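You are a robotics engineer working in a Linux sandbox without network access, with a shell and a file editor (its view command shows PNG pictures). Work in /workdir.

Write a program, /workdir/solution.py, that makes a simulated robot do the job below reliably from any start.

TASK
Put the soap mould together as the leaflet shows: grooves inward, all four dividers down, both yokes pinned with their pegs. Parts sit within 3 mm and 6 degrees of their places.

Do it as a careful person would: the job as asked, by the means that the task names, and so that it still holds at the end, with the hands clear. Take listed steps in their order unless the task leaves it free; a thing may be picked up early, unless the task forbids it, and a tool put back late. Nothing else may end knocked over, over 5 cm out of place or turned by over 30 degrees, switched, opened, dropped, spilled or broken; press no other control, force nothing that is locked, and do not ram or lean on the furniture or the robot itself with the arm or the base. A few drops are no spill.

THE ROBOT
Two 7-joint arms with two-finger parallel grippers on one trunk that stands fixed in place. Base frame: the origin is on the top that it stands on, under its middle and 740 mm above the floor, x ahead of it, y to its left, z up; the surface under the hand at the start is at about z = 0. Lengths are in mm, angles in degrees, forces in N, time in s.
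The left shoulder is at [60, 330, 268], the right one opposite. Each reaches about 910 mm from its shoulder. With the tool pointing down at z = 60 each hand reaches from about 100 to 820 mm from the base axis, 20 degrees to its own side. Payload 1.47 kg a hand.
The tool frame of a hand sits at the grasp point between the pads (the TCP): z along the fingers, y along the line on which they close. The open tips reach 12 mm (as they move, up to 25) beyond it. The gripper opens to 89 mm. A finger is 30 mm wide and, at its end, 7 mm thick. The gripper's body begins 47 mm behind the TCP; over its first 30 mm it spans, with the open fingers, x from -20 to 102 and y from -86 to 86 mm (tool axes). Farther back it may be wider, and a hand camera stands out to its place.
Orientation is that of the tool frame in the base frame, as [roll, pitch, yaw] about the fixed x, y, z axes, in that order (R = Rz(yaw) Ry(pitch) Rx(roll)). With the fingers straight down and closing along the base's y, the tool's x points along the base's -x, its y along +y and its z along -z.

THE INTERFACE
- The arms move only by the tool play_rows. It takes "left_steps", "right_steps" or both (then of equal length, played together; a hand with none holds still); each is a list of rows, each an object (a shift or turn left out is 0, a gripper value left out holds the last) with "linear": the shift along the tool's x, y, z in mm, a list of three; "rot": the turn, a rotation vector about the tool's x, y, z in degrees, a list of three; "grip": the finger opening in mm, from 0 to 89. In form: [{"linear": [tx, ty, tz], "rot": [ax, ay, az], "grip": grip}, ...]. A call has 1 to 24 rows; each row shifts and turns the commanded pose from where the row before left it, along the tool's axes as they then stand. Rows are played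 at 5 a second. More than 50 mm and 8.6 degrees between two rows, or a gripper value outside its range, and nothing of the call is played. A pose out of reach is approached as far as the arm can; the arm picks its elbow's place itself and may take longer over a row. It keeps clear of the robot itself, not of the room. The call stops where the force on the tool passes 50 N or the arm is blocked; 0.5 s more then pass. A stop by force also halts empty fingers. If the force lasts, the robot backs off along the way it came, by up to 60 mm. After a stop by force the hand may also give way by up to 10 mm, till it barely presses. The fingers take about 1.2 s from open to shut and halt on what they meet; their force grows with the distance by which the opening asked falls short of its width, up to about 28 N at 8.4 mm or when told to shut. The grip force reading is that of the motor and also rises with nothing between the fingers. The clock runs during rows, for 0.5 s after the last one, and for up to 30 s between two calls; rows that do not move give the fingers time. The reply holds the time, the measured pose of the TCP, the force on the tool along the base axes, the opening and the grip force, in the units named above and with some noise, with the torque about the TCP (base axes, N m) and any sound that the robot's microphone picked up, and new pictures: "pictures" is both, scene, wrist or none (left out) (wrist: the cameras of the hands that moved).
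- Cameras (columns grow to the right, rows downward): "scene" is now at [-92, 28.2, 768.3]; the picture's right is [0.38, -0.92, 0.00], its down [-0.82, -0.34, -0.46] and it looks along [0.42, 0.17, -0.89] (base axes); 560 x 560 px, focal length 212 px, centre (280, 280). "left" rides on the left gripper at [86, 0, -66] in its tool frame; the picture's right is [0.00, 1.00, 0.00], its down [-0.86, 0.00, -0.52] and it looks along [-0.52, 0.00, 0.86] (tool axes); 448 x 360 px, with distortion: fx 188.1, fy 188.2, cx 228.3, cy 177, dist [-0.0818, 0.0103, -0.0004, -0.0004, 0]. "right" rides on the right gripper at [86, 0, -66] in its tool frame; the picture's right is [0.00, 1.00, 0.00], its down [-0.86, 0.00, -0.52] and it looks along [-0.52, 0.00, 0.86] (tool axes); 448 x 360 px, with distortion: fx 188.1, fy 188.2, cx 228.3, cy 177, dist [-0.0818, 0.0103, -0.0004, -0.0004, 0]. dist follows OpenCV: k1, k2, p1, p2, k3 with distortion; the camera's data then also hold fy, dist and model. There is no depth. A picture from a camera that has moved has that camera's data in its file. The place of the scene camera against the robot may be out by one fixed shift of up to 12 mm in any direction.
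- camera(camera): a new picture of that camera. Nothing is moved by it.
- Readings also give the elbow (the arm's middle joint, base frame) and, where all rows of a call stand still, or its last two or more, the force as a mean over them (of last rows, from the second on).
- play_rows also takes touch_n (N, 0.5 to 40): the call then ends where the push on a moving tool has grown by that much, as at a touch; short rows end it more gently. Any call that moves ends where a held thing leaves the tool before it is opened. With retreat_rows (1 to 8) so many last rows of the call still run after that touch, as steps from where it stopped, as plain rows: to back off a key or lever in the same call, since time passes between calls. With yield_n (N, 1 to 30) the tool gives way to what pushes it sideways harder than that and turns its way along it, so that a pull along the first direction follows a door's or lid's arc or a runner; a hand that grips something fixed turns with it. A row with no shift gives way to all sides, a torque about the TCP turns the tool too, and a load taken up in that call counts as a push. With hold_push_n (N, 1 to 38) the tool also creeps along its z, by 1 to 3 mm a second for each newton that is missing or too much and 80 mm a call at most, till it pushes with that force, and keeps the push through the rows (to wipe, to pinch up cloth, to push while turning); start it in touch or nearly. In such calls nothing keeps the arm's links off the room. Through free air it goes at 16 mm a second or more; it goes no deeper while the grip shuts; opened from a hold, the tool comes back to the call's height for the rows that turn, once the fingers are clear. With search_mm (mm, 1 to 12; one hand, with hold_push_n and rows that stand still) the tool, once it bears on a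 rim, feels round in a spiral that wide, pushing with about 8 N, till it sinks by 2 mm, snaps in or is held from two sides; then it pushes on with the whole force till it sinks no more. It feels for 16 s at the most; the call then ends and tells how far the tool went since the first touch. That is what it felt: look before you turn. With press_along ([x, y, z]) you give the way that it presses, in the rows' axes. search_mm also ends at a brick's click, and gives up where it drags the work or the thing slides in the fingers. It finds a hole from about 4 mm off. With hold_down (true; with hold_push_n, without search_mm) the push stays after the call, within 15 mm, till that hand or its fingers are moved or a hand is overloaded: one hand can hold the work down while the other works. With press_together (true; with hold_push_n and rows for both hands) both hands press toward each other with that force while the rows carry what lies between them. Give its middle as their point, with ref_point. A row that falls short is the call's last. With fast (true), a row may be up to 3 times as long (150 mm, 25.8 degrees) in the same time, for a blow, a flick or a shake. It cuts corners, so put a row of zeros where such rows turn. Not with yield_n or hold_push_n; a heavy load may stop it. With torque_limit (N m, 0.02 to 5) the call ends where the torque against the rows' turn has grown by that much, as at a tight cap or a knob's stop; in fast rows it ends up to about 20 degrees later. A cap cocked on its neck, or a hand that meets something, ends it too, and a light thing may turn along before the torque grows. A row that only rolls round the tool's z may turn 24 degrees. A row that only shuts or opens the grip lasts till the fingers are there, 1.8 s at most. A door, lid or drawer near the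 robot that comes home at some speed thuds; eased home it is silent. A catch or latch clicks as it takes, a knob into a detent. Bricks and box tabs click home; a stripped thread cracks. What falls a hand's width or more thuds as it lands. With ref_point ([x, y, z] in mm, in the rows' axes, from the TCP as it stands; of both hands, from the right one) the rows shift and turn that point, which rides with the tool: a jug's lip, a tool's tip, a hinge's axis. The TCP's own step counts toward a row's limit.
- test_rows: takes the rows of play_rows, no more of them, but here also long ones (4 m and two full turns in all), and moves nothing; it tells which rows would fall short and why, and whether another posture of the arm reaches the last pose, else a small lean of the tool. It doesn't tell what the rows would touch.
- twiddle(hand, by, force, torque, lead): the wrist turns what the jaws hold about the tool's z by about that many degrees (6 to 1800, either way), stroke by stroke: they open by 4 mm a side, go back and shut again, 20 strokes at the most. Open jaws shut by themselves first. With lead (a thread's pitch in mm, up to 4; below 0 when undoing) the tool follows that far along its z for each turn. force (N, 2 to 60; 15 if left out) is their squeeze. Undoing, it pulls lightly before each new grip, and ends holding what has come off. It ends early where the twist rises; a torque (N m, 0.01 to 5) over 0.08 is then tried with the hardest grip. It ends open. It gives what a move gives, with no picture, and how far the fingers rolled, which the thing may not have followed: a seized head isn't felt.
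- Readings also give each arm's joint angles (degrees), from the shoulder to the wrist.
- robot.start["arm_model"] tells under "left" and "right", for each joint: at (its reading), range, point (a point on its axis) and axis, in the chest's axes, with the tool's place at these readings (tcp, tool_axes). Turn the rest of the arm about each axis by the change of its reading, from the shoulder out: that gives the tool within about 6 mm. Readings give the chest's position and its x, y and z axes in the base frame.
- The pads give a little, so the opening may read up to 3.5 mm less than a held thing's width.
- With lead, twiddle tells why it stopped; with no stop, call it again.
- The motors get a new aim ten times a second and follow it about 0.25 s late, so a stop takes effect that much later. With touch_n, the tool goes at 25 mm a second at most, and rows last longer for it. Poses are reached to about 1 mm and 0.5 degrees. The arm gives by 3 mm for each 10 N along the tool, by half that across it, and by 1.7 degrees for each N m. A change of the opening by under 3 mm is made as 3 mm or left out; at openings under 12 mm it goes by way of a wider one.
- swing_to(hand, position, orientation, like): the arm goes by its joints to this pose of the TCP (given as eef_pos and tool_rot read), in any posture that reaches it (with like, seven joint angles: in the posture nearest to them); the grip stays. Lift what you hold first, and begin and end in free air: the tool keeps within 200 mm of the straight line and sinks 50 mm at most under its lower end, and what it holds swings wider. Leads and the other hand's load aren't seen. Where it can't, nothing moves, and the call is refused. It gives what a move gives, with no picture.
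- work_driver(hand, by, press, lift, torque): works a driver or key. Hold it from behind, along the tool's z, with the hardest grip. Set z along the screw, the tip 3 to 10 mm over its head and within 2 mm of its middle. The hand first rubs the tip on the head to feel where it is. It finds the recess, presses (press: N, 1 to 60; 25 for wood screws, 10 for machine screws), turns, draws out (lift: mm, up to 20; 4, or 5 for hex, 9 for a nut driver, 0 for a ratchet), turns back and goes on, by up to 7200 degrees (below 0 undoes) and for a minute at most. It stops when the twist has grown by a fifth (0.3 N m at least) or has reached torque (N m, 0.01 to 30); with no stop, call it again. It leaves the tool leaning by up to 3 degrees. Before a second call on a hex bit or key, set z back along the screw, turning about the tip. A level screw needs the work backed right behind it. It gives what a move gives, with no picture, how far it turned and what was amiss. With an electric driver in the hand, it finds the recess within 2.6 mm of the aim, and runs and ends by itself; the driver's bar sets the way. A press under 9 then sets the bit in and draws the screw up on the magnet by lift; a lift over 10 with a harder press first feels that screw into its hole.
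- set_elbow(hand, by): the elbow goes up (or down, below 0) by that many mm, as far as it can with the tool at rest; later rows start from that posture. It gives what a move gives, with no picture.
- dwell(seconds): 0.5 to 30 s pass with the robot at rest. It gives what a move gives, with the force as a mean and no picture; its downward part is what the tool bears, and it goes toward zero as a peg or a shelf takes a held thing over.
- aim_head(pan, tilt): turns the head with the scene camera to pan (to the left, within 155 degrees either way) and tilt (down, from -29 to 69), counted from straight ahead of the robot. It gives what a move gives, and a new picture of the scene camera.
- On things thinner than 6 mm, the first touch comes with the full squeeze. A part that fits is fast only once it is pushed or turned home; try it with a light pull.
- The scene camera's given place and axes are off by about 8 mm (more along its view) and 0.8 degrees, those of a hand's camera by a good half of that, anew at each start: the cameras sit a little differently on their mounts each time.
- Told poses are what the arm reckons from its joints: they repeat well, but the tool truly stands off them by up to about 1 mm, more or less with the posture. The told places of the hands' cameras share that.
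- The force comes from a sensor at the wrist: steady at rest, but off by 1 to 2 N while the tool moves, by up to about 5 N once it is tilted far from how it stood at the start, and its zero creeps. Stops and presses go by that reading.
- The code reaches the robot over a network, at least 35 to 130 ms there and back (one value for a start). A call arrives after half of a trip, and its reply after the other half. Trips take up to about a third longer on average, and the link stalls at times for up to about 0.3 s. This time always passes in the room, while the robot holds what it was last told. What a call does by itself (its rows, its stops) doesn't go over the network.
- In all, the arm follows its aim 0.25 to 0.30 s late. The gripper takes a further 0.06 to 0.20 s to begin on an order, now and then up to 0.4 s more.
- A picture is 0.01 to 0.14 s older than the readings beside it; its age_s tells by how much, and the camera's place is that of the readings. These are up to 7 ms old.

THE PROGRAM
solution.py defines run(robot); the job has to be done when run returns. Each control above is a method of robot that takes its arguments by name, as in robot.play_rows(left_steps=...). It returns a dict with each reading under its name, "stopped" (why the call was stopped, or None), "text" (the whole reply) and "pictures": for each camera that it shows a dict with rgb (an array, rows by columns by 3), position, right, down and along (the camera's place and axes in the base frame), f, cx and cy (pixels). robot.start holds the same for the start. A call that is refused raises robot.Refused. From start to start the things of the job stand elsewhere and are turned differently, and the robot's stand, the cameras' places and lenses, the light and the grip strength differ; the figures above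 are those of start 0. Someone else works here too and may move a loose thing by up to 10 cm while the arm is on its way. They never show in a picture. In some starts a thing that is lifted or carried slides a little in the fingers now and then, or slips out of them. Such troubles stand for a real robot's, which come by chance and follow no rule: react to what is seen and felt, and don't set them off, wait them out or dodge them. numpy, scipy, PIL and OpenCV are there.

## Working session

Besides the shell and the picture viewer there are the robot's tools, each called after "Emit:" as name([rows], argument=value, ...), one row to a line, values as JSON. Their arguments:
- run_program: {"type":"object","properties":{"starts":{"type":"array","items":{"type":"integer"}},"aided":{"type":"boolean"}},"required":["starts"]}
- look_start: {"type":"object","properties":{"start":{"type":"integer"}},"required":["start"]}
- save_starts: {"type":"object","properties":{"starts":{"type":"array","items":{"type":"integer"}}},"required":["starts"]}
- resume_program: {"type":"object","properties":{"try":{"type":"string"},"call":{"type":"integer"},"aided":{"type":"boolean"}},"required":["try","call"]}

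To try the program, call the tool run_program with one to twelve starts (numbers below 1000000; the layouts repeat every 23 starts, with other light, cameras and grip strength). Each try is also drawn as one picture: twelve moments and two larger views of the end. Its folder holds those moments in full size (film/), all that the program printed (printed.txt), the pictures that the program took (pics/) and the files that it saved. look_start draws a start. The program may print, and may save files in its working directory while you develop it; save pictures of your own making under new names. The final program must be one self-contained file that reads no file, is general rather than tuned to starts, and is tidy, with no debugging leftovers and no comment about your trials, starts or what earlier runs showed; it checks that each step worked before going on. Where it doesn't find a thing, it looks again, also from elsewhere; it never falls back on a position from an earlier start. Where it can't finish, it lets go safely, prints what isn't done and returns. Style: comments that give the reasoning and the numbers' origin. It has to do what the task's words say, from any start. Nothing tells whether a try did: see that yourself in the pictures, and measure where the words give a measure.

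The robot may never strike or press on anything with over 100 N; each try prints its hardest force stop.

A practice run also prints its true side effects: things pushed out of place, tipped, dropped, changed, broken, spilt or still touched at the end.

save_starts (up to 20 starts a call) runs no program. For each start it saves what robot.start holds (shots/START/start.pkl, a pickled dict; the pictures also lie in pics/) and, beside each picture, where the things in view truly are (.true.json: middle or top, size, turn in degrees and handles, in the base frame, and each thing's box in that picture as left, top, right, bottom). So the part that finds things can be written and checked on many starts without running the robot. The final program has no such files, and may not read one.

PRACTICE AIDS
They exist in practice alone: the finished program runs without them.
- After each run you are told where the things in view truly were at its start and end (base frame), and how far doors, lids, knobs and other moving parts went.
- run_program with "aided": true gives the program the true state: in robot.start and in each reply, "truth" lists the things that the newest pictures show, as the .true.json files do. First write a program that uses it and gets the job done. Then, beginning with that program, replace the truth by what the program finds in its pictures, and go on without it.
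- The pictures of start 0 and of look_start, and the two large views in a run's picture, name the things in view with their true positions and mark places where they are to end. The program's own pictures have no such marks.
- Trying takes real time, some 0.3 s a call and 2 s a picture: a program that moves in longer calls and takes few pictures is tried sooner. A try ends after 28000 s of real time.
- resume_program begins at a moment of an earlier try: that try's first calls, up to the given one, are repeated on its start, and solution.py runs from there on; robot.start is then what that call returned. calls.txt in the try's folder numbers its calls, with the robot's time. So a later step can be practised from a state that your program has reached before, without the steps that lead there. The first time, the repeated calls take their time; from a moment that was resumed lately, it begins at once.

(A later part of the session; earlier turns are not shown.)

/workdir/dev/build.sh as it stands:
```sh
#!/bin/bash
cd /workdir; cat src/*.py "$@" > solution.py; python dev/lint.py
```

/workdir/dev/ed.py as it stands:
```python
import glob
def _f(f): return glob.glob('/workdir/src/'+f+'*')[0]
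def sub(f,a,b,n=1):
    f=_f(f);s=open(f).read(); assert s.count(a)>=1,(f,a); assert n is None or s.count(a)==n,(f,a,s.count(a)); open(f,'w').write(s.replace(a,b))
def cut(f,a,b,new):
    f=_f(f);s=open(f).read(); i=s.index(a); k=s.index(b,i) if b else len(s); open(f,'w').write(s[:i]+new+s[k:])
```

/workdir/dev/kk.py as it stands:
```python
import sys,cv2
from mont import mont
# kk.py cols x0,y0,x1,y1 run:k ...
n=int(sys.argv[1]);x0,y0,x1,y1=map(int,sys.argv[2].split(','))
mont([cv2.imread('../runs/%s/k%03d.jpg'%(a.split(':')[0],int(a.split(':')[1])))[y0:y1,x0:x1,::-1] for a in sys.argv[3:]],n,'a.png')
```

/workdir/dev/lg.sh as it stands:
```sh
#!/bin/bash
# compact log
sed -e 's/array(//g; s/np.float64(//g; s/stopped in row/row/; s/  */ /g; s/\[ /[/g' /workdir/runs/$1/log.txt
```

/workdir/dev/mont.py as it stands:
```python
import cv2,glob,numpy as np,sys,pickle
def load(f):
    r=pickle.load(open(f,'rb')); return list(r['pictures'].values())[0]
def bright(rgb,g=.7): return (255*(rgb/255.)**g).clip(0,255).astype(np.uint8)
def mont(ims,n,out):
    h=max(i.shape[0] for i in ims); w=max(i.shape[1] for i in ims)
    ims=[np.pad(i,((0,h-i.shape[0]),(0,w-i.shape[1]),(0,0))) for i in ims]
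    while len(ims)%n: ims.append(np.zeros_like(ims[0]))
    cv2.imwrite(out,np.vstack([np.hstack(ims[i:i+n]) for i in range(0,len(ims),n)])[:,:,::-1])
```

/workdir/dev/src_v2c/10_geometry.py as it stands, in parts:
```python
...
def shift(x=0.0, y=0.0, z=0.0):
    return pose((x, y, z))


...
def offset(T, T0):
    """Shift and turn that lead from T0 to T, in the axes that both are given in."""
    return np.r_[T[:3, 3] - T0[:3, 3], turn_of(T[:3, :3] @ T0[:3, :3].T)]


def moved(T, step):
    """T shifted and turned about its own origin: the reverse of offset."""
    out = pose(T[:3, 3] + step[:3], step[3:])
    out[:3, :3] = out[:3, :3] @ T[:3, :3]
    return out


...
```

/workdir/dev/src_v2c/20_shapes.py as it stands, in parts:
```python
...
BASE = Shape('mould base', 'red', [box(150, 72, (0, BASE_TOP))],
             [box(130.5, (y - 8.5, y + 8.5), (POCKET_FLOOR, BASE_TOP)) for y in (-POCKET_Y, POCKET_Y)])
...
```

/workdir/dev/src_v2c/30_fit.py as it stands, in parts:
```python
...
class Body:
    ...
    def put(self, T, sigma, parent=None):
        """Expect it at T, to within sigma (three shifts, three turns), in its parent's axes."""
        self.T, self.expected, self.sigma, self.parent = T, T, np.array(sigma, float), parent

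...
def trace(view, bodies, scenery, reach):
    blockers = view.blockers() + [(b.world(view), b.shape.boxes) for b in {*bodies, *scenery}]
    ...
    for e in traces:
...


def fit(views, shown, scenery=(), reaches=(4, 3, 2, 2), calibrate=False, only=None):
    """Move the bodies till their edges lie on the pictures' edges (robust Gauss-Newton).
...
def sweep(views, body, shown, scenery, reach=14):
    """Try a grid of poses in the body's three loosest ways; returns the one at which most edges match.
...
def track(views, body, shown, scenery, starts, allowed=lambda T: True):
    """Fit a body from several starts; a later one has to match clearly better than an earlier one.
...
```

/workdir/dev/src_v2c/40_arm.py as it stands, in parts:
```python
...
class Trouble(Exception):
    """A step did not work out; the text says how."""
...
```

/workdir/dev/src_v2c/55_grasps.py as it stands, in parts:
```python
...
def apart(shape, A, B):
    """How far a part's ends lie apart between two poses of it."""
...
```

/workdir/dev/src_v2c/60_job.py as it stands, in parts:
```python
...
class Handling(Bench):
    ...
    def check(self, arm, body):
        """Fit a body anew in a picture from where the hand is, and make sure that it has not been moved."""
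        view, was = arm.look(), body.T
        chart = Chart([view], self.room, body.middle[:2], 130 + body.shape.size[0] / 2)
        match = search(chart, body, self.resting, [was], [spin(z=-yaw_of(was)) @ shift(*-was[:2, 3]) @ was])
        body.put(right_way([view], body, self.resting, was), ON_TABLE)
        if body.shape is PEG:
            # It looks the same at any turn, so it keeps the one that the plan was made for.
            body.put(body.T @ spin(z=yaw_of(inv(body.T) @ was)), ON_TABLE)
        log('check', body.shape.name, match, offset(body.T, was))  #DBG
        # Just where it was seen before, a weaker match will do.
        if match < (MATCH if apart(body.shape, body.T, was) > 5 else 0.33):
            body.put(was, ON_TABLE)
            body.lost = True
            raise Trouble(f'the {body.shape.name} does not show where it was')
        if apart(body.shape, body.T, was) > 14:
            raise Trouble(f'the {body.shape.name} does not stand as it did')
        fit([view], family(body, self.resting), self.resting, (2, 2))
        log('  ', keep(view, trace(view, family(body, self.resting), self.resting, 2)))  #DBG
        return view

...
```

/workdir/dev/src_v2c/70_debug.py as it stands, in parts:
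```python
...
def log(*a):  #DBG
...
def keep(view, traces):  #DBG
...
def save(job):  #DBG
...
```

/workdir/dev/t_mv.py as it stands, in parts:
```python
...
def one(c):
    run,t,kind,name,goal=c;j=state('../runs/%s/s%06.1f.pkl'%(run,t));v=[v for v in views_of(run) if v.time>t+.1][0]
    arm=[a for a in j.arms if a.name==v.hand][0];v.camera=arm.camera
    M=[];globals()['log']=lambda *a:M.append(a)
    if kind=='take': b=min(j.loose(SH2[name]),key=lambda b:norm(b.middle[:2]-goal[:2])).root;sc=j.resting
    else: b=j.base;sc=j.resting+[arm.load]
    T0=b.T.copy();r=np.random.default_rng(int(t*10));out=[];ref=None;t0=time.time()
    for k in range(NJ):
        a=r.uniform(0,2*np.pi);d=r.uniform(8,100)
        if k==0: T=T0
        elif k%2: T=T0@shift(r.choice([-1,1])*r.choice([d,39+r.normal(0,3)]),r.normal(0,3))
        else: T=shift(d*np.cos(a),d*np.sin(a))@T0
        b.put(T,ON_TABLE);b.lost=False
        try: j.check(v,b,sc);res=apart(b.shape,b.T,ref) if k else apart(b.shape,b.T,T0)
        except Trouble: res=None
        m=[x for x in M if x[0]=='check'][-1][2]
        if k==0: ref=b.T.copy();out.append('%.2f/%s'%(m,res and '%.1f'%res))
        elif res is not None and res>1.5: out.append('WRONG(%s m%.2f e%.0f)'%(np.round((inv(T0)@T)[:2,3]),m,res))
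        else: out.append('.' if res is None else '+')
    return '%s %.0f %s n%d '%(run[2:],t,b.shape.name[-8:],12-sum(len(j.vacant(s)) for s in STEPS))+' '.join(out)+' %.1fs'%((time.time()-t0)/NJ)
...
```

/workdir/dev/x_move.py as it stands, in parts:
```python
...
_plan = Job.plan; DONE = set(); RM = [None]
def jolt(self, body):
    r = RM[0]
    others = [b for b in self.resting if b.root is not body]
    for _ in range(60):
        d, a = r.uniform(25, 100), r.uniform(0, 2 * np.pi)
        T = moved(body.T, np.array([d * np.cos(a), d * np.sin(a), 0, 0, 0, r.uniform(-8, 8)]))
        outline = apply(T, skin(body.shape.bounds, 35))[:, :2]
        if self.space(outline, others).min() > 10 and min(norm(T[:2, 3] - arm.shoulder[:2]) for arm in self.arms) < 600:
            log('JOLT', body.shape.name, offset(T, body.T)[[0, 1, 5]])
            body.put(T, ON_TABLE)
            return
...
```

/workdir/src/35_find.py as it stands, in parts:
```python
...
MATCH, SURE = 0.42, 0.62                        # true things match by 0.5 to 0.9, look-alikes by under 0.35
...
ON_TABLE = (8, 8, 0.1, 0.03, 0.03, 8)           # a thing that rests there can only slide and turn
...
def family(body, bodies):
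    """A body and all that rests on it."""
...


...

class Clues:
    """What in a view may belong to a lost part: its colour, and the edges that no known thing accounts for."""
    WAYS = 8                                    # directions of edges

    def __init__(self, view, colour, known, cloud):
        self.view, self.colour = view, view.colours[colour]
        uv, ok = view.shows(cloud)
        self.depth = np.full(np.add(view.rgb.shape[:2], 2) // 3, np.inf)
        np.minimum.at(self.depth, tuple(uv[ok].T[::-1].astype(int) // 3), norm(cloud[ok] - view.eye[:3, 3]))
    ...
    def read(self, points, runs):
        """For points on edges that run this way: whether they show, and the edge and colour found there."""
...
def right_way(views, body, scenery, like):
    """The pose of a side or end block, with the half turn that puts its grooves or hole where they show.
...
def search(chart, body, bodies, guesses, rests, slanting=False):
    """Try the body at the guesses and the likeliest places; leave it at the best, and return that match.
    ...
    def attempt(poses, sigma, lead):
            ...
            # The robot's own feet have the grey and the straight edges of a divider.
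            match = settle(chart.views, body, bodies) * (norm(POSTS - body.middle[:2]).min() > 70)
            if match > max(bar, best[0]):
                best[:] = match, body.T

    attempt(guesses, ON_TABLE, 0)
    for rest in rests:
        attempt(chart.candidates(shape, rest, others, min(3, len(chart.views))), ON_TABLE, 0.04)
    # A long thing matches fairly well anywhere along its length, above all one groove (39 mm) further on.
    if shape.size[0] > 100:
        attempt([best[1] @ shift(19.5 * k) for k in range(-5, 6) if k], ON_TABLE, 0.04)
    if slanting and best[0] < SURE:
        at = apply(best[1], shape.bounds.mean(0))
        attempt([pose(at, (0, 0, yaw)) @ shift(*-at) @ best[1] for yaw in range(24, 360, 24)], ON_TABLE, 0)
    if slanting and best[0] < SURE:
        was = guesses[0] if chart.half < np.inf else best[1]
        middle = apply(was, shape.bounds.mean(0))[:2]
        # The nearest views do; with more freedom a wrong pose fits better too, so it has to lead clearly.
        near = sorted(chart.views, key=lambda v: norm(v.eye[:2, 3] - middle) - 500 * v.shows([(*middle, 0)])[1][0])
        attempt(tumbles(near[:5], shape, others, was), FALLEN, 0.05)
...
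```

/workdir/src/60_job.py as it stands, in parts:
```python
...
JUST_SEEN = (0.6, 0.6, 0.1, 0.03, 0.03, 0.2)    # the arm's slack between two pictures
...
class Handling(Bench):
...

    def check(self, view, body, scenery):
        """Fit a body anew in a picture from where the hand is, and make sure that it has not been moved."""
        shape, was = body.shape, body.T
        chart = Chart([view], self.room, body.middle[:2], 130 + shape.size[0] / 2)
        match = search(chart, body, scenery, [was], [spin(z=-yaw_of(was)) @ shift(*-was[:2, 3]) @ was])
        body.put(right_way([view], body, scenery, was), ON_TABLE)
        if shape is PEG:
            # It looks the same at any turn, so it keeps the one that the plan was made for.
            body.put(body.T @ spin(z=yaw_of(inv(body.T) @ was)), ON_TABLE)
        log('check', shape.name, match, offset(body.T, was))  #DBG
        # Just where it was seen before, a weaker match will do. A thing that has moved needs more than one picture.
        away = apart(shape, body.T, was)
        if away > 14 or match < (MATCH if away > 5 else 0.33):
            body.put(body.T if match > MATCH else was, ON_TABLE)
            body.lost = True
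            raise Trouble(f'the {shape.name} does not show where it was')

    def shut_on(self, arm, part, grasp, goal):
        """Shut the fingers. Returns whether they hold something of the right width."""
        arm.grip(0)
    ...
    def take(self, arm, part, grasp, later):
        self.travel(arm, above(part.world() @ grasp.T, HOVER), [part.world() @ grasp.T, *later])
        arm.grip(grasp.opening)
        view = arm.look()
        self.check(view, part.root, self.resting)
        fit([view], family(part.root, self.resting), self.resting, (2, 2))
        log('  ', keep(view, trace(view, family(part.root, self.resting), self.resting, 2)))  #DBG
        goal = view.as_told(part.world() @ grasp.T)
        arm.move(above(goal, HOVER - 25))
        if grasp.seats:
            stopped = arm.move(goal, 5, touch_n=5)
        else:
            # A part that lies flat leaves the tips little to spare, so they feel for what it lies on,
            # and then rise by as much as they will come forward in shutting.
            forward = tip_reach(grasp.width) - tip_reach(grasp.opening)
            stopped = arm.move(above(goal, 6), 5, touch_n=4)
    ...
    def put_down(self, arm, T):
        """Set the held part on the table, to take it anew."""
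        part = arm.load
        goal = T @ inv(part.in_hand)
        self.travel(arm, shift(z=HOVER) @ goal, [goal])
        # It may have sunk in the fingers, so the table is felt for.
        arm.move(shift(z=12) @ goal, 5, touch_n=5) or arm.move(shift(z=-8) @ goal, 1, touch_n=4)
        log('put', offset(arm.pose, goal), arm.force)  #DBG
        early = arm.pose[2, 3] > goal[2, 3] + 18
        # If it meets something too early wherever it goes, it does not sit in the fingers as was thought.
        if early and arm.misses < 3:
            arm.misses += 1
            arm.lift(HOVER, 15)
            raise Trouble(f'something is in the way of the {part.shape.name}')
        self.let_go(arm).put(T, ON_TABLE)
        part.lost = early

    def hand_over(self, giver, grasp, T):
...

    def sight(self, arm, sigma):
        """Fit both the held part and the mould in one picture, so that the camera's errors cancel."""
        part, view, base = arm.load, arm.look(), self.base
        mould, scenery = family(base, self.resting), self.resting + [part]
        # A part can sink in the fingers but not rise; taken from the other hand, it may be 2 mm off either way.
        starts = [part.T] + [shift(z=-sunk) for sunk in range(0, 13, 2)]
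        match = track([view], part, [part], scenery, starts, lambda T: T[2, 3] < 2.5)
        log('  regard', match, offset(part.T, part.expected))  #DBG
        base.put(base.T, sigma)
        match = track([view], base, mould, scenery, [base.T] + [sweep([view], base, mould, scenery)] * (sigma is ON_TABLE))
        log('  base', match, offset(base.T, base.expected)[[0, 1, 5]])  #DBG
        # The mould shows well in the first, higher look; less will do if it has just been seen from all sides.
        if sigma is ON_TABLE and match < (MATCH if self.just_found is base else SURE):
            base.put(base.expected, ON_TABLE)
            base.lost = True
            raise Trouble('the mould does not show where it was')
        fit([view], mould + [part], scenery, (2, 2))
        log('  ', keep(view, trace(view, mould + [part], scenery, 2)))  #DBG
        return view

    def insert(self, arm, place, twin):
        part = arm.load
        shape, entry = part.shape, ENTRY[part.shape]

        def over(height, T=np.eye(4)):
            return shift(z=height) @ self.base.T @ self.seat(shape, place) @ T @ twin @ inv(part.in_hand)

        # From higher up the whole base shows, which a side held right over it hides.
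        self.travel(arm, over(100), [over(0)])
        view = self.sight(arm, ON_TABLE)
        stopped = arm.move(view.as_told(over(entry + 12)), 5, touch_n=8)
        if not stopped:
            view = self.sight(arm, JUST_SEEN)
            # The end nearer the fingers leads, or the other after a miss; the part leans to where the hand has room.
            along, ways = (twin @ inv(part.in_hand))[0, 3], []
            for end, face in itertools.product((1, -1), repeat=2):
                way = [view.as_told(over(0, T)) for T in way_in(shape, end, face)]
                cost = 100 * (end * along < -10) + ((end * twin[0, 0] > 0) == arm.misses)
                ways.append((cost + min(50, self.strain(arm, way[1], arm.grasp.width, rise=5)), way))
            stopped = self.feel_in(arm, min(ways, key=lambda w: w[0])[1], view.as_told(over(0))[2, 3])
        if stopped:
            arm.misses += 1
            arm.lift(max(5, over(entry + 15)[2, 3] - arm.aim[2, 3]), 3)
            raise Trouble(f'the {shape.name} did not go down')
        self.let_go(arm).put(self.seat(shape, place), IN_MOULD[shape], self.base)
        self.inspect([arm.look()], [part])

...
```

```bash
cd /workdir/dev; cat > e2.py <<'E'
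exec(open('ed.py').read())
sub('35',"""    # A long thing matches fairly well anywhere along its length, above all one groove (39 mm) further on.
    if shape.size[0] > 100:
        attempt([best[1] @ shift(19.5 * k) for k in range(-5, 6) if k], ON_TABLE, 0.04)
""","""    if shape.size[0] > 100 and best[0] > MATCH / 3:
        body.put(best[1], ON_TABLE)
        track_along(chart.views, body, bodies)
        attempt([body.T], ON_TABLE, 0)
""")
sub('35','''class Clues:''','''def track_along(views, body, bodies):
    """Track a long thing from starts all along its length.

    Its long edges match wherever it is tried, and so do most of its grooves at one pitch (39 mm) further on.
    """
    shown, starts = family(body, bodies), [body.T]
    for body.T in [body.T @ shift(19.5 * k) for k in sorted(range(-5, 6), key=abs)]:
        starts.append(sweep(views, body, shown, bodies))
    return track(views, body, shown, bodies, starts)


class Clues:''')
sub('60','''    def check(self, view, body, scenery):
        """Fit a body anew in a picture from where the hand is, and make sure that it has not been moved."""
        shape, was = body.shape, body.T
''','''    def check(self, view, body):
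        """Fit a body anew in a picture from close by, and make sure that it has not been moved."""
        shape, was = body.shape, body.T
''')
sub('60',"search(chart, body, scenery, [was]","search(chart, body, self.resting, [was]")
sub('60',"right_way([view], body, scenery, was)","right_way([view], body, self.resting, was)")
sub('60',"""            raise Trouble(f'the {shape.name} does not show where it was')
""","""            raise Trouble(f'the {shape.name} does not show where it was')
        fit([view], family(body, self.resting), self.resting, (2, 2))
        log('  ', keep(view, trace(view, family(body, self.resting), self.resting, 2)))  #DBG
""")
sub('60',"""        self.check(view, part.root, self.resting)
        fit([view], family(part.root, self.resting), self.resting, (2, 2))
        log('  ', keep(view, trace(view, family(part.root, self.resting), self.resting, 2)))  #DBG
""","""        self.check(view, part.root)
""")
cut('60',"    def sight(self","        part, view, base = arm.load",'''    def sight(self, arm, first):
        """Fit both the held part and the mould in one picture, so that the camera's errors cancel."""
''')
cut('60',"        base.put(base.T, sigma)\n","        fit([view], mould + [part]",'''        base.put(base.T, ON_TABLE if first else JUST_SEEN)
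        match = track_along([view], base, scenery) if first else track([view], base, mould, scenery, [base.T])
        log('  base', match, offset(base.T, base.expected)[[0, 1, 5]])  #DBG
        # The mould shows well in the first, higher look; less will do if it has just been seen from all sides.
        if first and (match < (MATCH if self.just_found is base else SURE) or apart(BASE, base.T, base.expected) > 14):
            base.put(base.expected, ON_TABLE)
            base.lost = True
            raise Trouble('the mould does not show where it was')
''')
sub('60',"self.sight(arm, ON_TABLE)","self.sight(arm, first=True)")
sub('60',"self.sight(arm, JUST_SEEN)","self.sight(arm, first=False)")
E
python e2.py; bash build.sh
python - <<'E'
s=open('t_mv.py').read()
s=s.replace("try: j.check(v,b,sc);","try: (j.check(v,b) if kind=='take' else j.sight(arm,True));")
s=s.replace("M=[];globals()","arm.look=lambda:v;globals()['keep']=lambda *a:0;M=[];globals()")
s=s.replace("m=[x for x in M if x[0]=='check'][-1][2]","m=[x for x in M if x[0]=='check'][-1][2] if kind=='take' else [x for x in M if x[0]=='  base'][-1][1]")
open('t_mv.py','w').write(s)
E
export OMP_NUM_THREADS=1; time python t_mv.py insert 029_start24 029_start29 2>&1 | tail -30
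```

```text
lint ok
unused: ['HOLDER_FLOOR']
9_start24 110 uld base n0 0.70/1.0 . . . . . 0.9s
9_start24 160 uld base n1 0.84/1.7 . + . + . 1.4s
9_start24 212 uld base n2 0.90/1.1 . . . . . 1.5s
9_start24 264 uld base n3 0.79/1.3 . . . . . 1.5s
9_start24 357 uld base n4 0.86/1.2 . . . . . 1.7s
9_start24 407 uld base n5 0.88/0.1 . . . . . 1.8s
9_start24 461 uld base n6 0.82/0.7 . . . . . 1.9s
9_start24 548 uld base n7 0.91/1.2 . . . . . 1.9s
9_start24 607 uld base n8 0.88/1.9 . . . . . 1.9s
9_start24 644 uld base n9 0.83/1.5 . . . . . 2.1s
9_start24 692 uld base n10 0.89/1.9 . . . . . 2.1s
9_start24 731 uld base n11 0.90/1.1 . . . . . 1.9s
9_start29 108 uld base n0 0.83/0.7 . + . . . 0.8s
9_start29 161 uld base n1 0.83/1.1 . . . . . 1.3s
9_start29 216 uld base n2 0.88/0.5 . . . . . 1.5s
9_start29 316 uld base n3 0.87/0.6 . . . . . 1.5s
9_start29 369 uld base n4 0.88/0.4 . . . . . 1.6s
9_start29 422 uld base n5 0.89/0.4 + . . . . 1.8s
9_start29 481 uld base n6 0.91/0.3 . . . . . 1.9s
9_start29 532 uld base n7 0.91/0.5 . . . . . 2.1s
9_start29 590 uld base n8 0.87/0.5 . . . . . 2.0s
9_start29 627 uld base n9 0.89/0.8 . . . . . 2.2s
9_start29 670 uld base n10 0.91/0.9 . . . . . 2.2s
9_start29 715 uld base n11 0.88/0.8 . . . . . 2.2s
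real	2m11.164s
user	4m4.887s
sys	0m4.249s
```

```bash
cd /workdir/dev; export OMP_NUM_THREADS=1; R=$(cd ../runs; ls -d 029*); time NJ=10 python t_mv.py take $R > take.out 2>&1; wc -l take.out; grep -E "WRONG|None|rror" take.out | cut -c1-220; awk '{print $3,$4}' take.out | head -3; grep -o " 0\.[0-9][0-9]/" take.out | sort | head -5
```

```text
100 take.out
9_start24 138 ved side n1 0.91/0.4 . . WRONG([-40.   3.] m0.88 e39) . . . WRONG([-36.   4.] m0.88 e39) . . 1.6s
9_start24 534 divider n7 0.58/0.7 WRONG([-42.   1.] m0.34 e37) + . WRONG([-16.   9.] m0.50 e11) . . WRONG([16. -3.] m0.49 e15) . . 0.2s
9_start34 61 ved side n0 0.91/0.6 . . . . WRONG([80.  2.] m0.79 e72) . WRONG([36.  5.] m0.79 e33) . . 1.5s
9_start34 255 nd block n3 0.81/1.7 . . . . WRONG([18.  2.] m0.50 e5) . . . . 0.2s
9_start36 137 ved side n1 0.85/0.2 . . . . WRONG([-42.  -0.] m0.83 e39) . . . . 1.5s
9_start40 656 peg n11 0.45/0.4 . . . . WRONG([-9.  1.] m0.45 e8) . . . . 0.1s
9_start43 61 ved side n0 0.87/0.6 + . . . . . WRONG([40. -4.] m0.83 e39) . . 1.5s
9_start43 139 ved side n1 0.85/0.2 + . . . WRONG([-9.  3.] m0.68 e7) . . + . 1.5s
ved side
ved side
nd block
 0.45/
 0.49/
 0.58/
 0.66/
 0.67/
real	8m46.942s
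user	16m35.482s
sys	0m43.278s
```

```bash
cd /workdir/dev; for x in "029_start24 138" "029_start34 61" "029_start36 13[67]" "029_start43 6[01]"; do set -- $x; bash lg.sh $1 | grep -A5 "^@$2\." | grep -E "^plan|^ k" | cut -c1-130; done; python kk.py 2 0,0,896,720 029_start24:5 029_start34:1 029_start36:5 029_start43:1; python -c "
from PIL import Image
im=Image.open('a.png'); im.resize((im.width*5//8,im.height*5//8)).save('a.png')"
```

```text
plan grooved side 7.33 ('right', 'take', [120.41, -120.2 , 65. ]), [-0., 0., -1.]), 88.55877898284224)) 1s
 k005
plan grooved side 2.94 ('left', 'take', [235.71, 369.73, 67.71]), [-0.02, -0.26, -0.97]), 86.30083362561348)) 0s
 k001
```

View /workdir/dev/a.png

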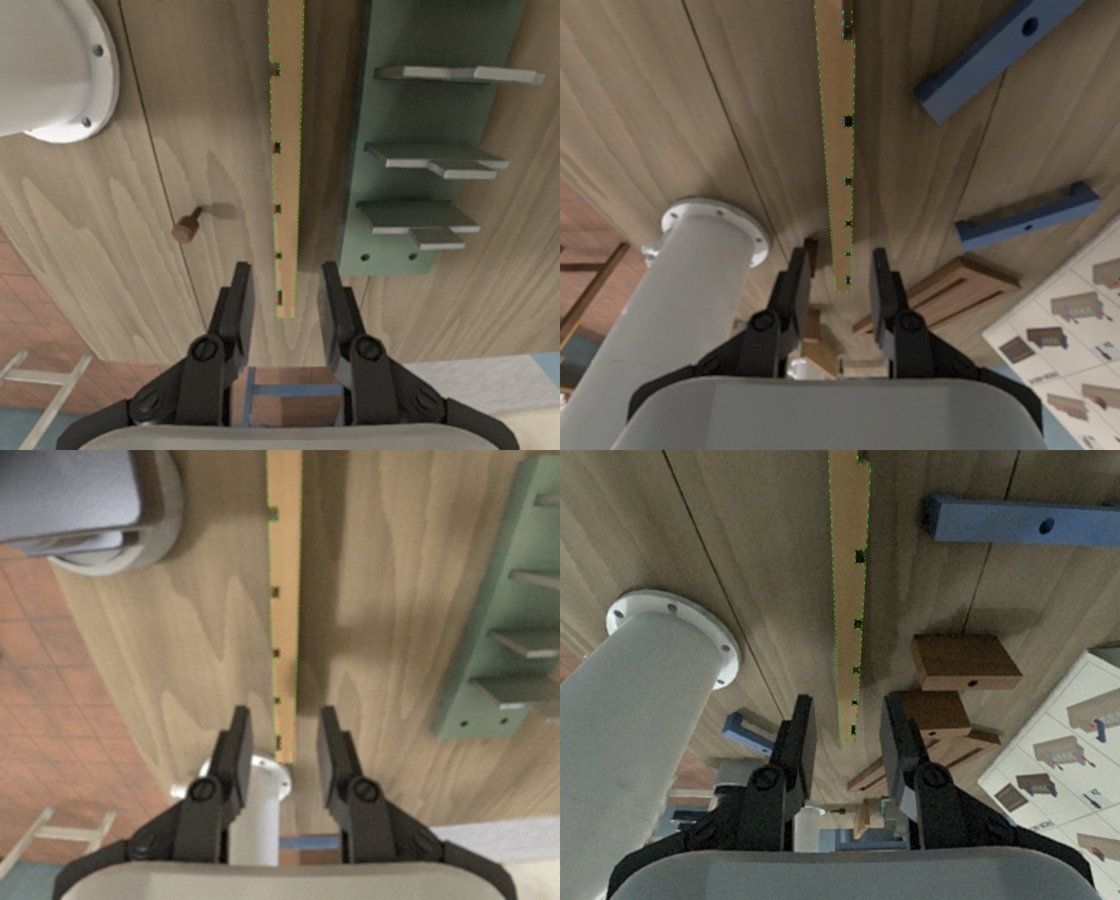

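```bash
cd /workdir/dev; cat > e3.py <<'E'
exec(open('ed.py').read())
sub('60',"""        part.lost = early
""","""        # After a miss it may not have been held where it was thought to be, so it gets a look from all sides.
        part.lost = arm.misses > 0
""")
E
python e3.py; cd ..; sed -i 's/def jolt(self, body)/def jolt(job, body)/; /def jolt/,/^def plan/{/^def plan/!s/self\./job./g}' dev/x_move.py; bash dev/build.sh dev/x_move.py
```

```text
lint ok
unused: ['HOLDER_FLOOR']
```

Emit:
run_program(starts=[15,5,2,7], aided=true)

```text
start 15: the program ran to its end; ended at 1386 s after 737 calls; force stops 0; side effects: none; picture: runs/031_start15/film.png
truly, at the start (base frame, mm): mould base middle [279.0, 116.0, 10.0], turned -93.0 degrees; grooved side middle [205.0, 435.0, 33.0], turned 92.0 degrees; end block middle [114.0, 107.0, 28.0], turned -122.0 degrees; blue yoke middle [467.0, 212.0, 15.0], turned 176.0 degrees; locking peg middle [213.0, -97.0, 25.0], turned -109.0 degrees; grooved side middle [258.0, -257.0, 33.0], turned -99.0 degrees; end block middle [278.0, 376.0, 28.0], turned 62.0 degrees; blue yoke middle [437.0, 427.0, 15.0], turned -35.0 degrees; locking peg middle [124.0, -118.0, 25.0], turned 23.0 degrees; divider middle [378.0, -123.0, 42.0], turned -89.0 degrees; divider middle [379.0, -173.0, 42.0], turned -89.0 degrees; divider middle [380.0, -223.0, 42.0], turned -89.0 degrees; divider middle [381.0, -273.0, 42.0], turned -89.0 degrees; divider holder middle [380.0, -228.0, 9.0], turned -89.0 degrees; leaflet middle [611.0, 209.0, 133.0], turned -92.0 degrees
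truly, at the end (base frame, mm): mould base middle [280.0, 115.0, 10.0], turned -94.0 degrees; grooved side middle [325.0, 112.0, 44.0], turned -94.0 degrees; end block middle [287.0, 220.0, 48.0], turned -94.0 degrees; blue yoke middle [287.0, 219.0, 76.0], turned 86.0 degrees; locking peg middle [273.0, 11.0, 86.0], turned -32.0 degrees; grooved side middle [234.0, 119.0, 44.0], turned 86.0 degrees; end block middle [273.0, 12.0, 48.0], turned 86.0 degrees; blue yoke middle [273.0, 11.0, 76.0], turned 86.0 degrees; locking peg middle [288.0, 220.0, 86.0], turned -100.0 degrees; divider middle [278.0, 96.0, 58.0], turned 86.0 degrees; divider middle [280.0, 134.0, 58.0], turned 86.0 degrees; divider middle [276.0, 57.0, 58.0], turned -94.0 degrees; divider middle [284.0, 174.0, 58.0], turned -94.0 degrees; divider holder middle [380.0, -228.0, 9.0], turned -89.0 degrees; leaflet middle [611.0, 209.0, 133.0], turned -92.0 degrees
Trying again: the grooved side does not show where it was.
Trying again: the grooved side does not show where it was.
Trying again: the mould does not show where it was.
Trying again: the grooved side does not show where it was.
Trying again: the end block does not show where it was.
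Trying again: the divider holder does not show where it was.
Trying again: the divider holder does not show where it was.
Trying again: the mould does not show where it was.
Trying again: the divider holder does not show where it was.
Trying again: the divider holder does not show where it was.
Trying again: the yoke does not show where it was.
Trying again: the peg does not show where it was.
Trying again: the mould does not show where it was.
Trying again: the peg does not show where it was.
The mould is put together.

start 5: the program ran to its end; ended at 1565 s after 813 calls; force stops 0; side effects: none; picture: runs/031_start5/film.png
truly, at the start (base frame, mm): mould base middle [313.0, 276.0, 10.0], turned -7.0 degrees; end block middle [407.0, 520.0, 28.0], turned -77.0 degrees; blue yoke middle [73.0, 503.0, 15.0], turned 17.0 degrees; locking peg middle [240.0, 154.0, 25.0], turned 108.0 degrees; grooved side middle [166.0, -23.0, 33.0], turned -101.0 degrees; end block middle [435.0, 444.0, 28.0], turned -163.0 degrees; blue yoke middle [418.0, 726.0, 15.0], turned 48.0 degrees; locking peg middle [498.0, 135.0, 25.0], turned -46.0 degrees; divider middle [442.0, 63.0, 42.0], turned -108.0 degrees; divider middle [427.0, 16.0, 42.0], turned -108.0 degrees; divider middle [411.0, -32.0, 42.0], turned -108.0 degrees; divider middle [396.0, -80.0, 42.0], turned -108.0 degrees; divider holder middle [410.0, -37.0, 9.0], turned -108.0 degrees; leaflet middle [608.0, 377.0, 133.0], turned -91.0 degrees; soap pot middle [630.0, 790.0, 65.0], turned -82.0 degrees
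truly, at the end (base frame, mm): mould base middle [313.0, 278.0, 10.0], turned -7.0 degrees; grooved side middle [307.0, 232.0, 44.0], turned 173.0 degrees; end block middle [209.0, 291.0, 48.0], turned -7.0 degrees; blue yoke middle [209.0, 290.0, 76.0], turned 173.0 degrees; locking peg middle [416.0, 264.0, 86.0], turned 108.0 degrees; grooved side middle [318.0, 323.0, 44.0], turned -7.0 degrees; end block middle [416.0, 264.0, 48.0], turned -7.0 degrees; blue yoke middle [416.0, 264.0, 76.0], turned 173.0 degrees; locking peg middle [209.0, 290.0, 86.0], turned -14.0 degrees; divider middle [255.0, 284.0, 58.0], turned 173.0 degrees; divider middle [294.0, 281.0, 58.0], turned -7.0 degrees; divider middle [371.0, 271.0, 58.0], turned -7.0 degrees; divider middle [332.0, 276.0, 58.0], turned 173.0 degrees; leaflet middle [608.0, 377.0, 133.0], turned -91.0 degrees; divider holder middle [410.0, -37.0, 9.0], turned -108.0 degrees
Trying again: the grooved side does not show where it was.
Trying again: the grooved side does not show where it was.
Trying again: the grooved side does not show where it was.
Trying again: the mould does not show where it was.
Trying again: the end block has slipped out of the fingers.
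Trying again: the divider holder does not show where it was.
Trying again: the divider holder does not show where it was.
Trying again: the divider holder does not show where it was.
Trying again: the divider holder does not show where it was.
Trying again: the yoke does not show where it was.
Trying again: the yoke does not show where it was.
Trying again: the peg does not show where it was.
Trying again: the peg does not show where it was.
Trying again: the mould does not show where it was.
The mould is put together.

start 2: the program ran to its end; ended at 1215 s after 696 calls; force stops 0; side effects: none; picture: runs/031_start2/film.png
truly, at the start (base frame, mm): mould base middle [240.0, 16.0, 10.0], turned -89.0 degrees; grooved side middle [249.0, 366.0, 33.0], turned 96.0 degrees; end block middle [36.0, 216.0, 28.0], turned -170.0 degrees; blue yoke middle [449.0, 241.0, 15.0], turned 57.0 degrees; grooved side middle [176.0, -308.0, 33.0], turned -80.0 degrees; end block middle [391.0, 131.0, 28.0], turned 59.0 degrees; blue yoke middle [291.0, 548.0, 15.0], turned 77.0 degrees; divider middle [442.0, -122.0, 42.0], turned -100.0 degrees; divider middle [434.0, -171.0, 42.0], turned -100.0 degrees; divider middle [426.0, -220.0, 42.0], turned -100.0 degrees; divider middle [417.0, -270.0, 42.0], turned -100.0 degrees; divider holder middle [425.0, -225.0, 9.0], turned -100.0 degrees; leaflet middle [634.0, -77.0, 133.0], turned -95.0 degrees
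truly, at the end (base frame, mm): mould base middle [240.0, 14.0, 10.0], turned -89.0 degrees; grooved side middle [285.0, 15.0, 44.0], turned -89.0 degrees; end block middle [238.0, 118.0, 48.0], turned 91.0 degrees; blue yoke middle [242.0, -91.0, 76.0], turned 91.0 degrees; locking peg middle [238.0, 117.0, 86.0], turned -1.0 degrees; grooved side middle [194.0, 13.0, 44.0], turned 91.0 degrees; end block middle [242.0, -90.0, 48.0], turned -89.0 degrees; blue yoke middle [238.0, 118.0, 76.0], turned -89.0 degrees; locking peg middle [242.0, -91.0, 86.0], turned 106.0 degrees; divider middle [240.0, 33.0, 58.0], turned 91.0 degrees; divider middle [241.0, -45.0, 58.0], turned -89.0 degrees; divider middle [238.0, 72.0, 58.0], turned -89.0 degrees; divider middle [240.0, -5.0, 58.0], turned -89.0 degrees; divider holder middle [425.0, -225.0, 9.0], turned -100.0 degrees; soap pot middle [630.0, 490.0, 65.0], turned -82.0 degrees
Trying again: the grooved side does not show where it was.
Trying again: the mould does not show where it was.
Trying again: the end block does not show where it was.
Trying again: the mould does not show where it was.
Trying again: the divider holder does not show where it was.
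Trying again: the divider holder does not show where it was.
Trying again: the divider holder does not show where it was.
Trying again: the yoke does not show where it was.
Trying again: the yoke does not show where it was.
Trying again: the peg does not show where it was.
Trying again: the peg does not show where it was.
The mould is put together.

start 7: the program ran to its end; ended at 1264 s after 690 calls; force stops 0; side effects: none; picture: runs/031_start7/film.png
truly, at the start (base frame, mm): mould base middle [304.0, 49.0, 10.0], turned -17.0 degrees; grooved side middle [240.0, 467.0, 33.0], turned 88.0 degrees; end block middle [182.0, 232.0, 28.0], turned -90.0 degrees; blue yoke middle [409.0, 511.0, 15.0], turned -178.0 degrees; locking peg middle [172.0, -106.0, 25.0], turned -8.0 degrees; grooved side middle [235.0, -220.0, 33.0], turned -90.0 degrees; end block middle [394.0, 234.0, 28.0], turned 131.0 degrees; locking peg middle [86.0, -168.0, 25.0], turned -162.0 degrees; divider middle [328.0, -130.0, 42.0], turned -73.0 degrees; divider middle [343.0, -178.0, 42.0], turned -73.0 degrees; divider middle [358.0, -226.0, 42.0], turned -73.0 degrees; divider middle [372.0, -273.0, 42.0], turned -73.0 degrees; divider holder middle [359.0, -230.0, 9.0], turned -73.0 degrees; leaflet middle [641.0, 180.0, 133.0], turned -91.0 degrees
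truly, at the end (base frame, mm): mould base middle [305.0, 51.0, 10.0], turned -18.0 degrees; grooved side middle [291.0, 8.0, 44.0], turned 162.0 degrees; end block middle [206.0, 83.0, 48.0], turned 162.0 degrees; blue yoke middle [405.0, 19.0, 76.0], turned 162.0 degrees; locking peg middle [405.0, 19.0, 86.0], turned 125.0 degrees; grooved side middle [320.0, 94.0, 44.0], turned -18.0 degrees; end block middle [404.0, 20.0, 48.0], turned -18.0 degrees; blue yoke middle [206.0, 83.0, 76.0], turned 162.0 degrees; locking peg middle [206.0, 83.0, 86.0], turned 166.0 degrees; divider middle [324.0, 45.0, 58.0], turned 162.0 degrees; divider middle [286.0, 58.0, 58.0], turned 162.0 degrees; divider middle [250.0, 69.0, 58.0], turned -18.0 degrees; divider middle [361.0, 33.0, 58.0], turned -18.0 degrees; divider holder middle [359.0, -230.0, 9.0], turned -73.0 degrees
Trying again: the grooved side does not show where it was.
Trying again: the grooved side does not show where it was.
Trying again: the end block does not show where it was.
Trying again: the end block does not show where it was.
Trying again: the divider holder does not show where it was.
Trying again: the mould does not show where it was.
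Trying again: the divider holder does not show where it was.
Trying again: the mould does not show where it was.
Trying again: the divider holder does not show where it was.
Trying again: the yoke does not show where it was.
Trying again: the yoke does not show where it was.
Trying again: the peg does not show where it was.
The mould is put together.
```

```bash
cd /workdir
bash dev/build.sh dev/x_drop.py
```

```text
lint ok
unused: ['HOLDER_FLOOR']
```

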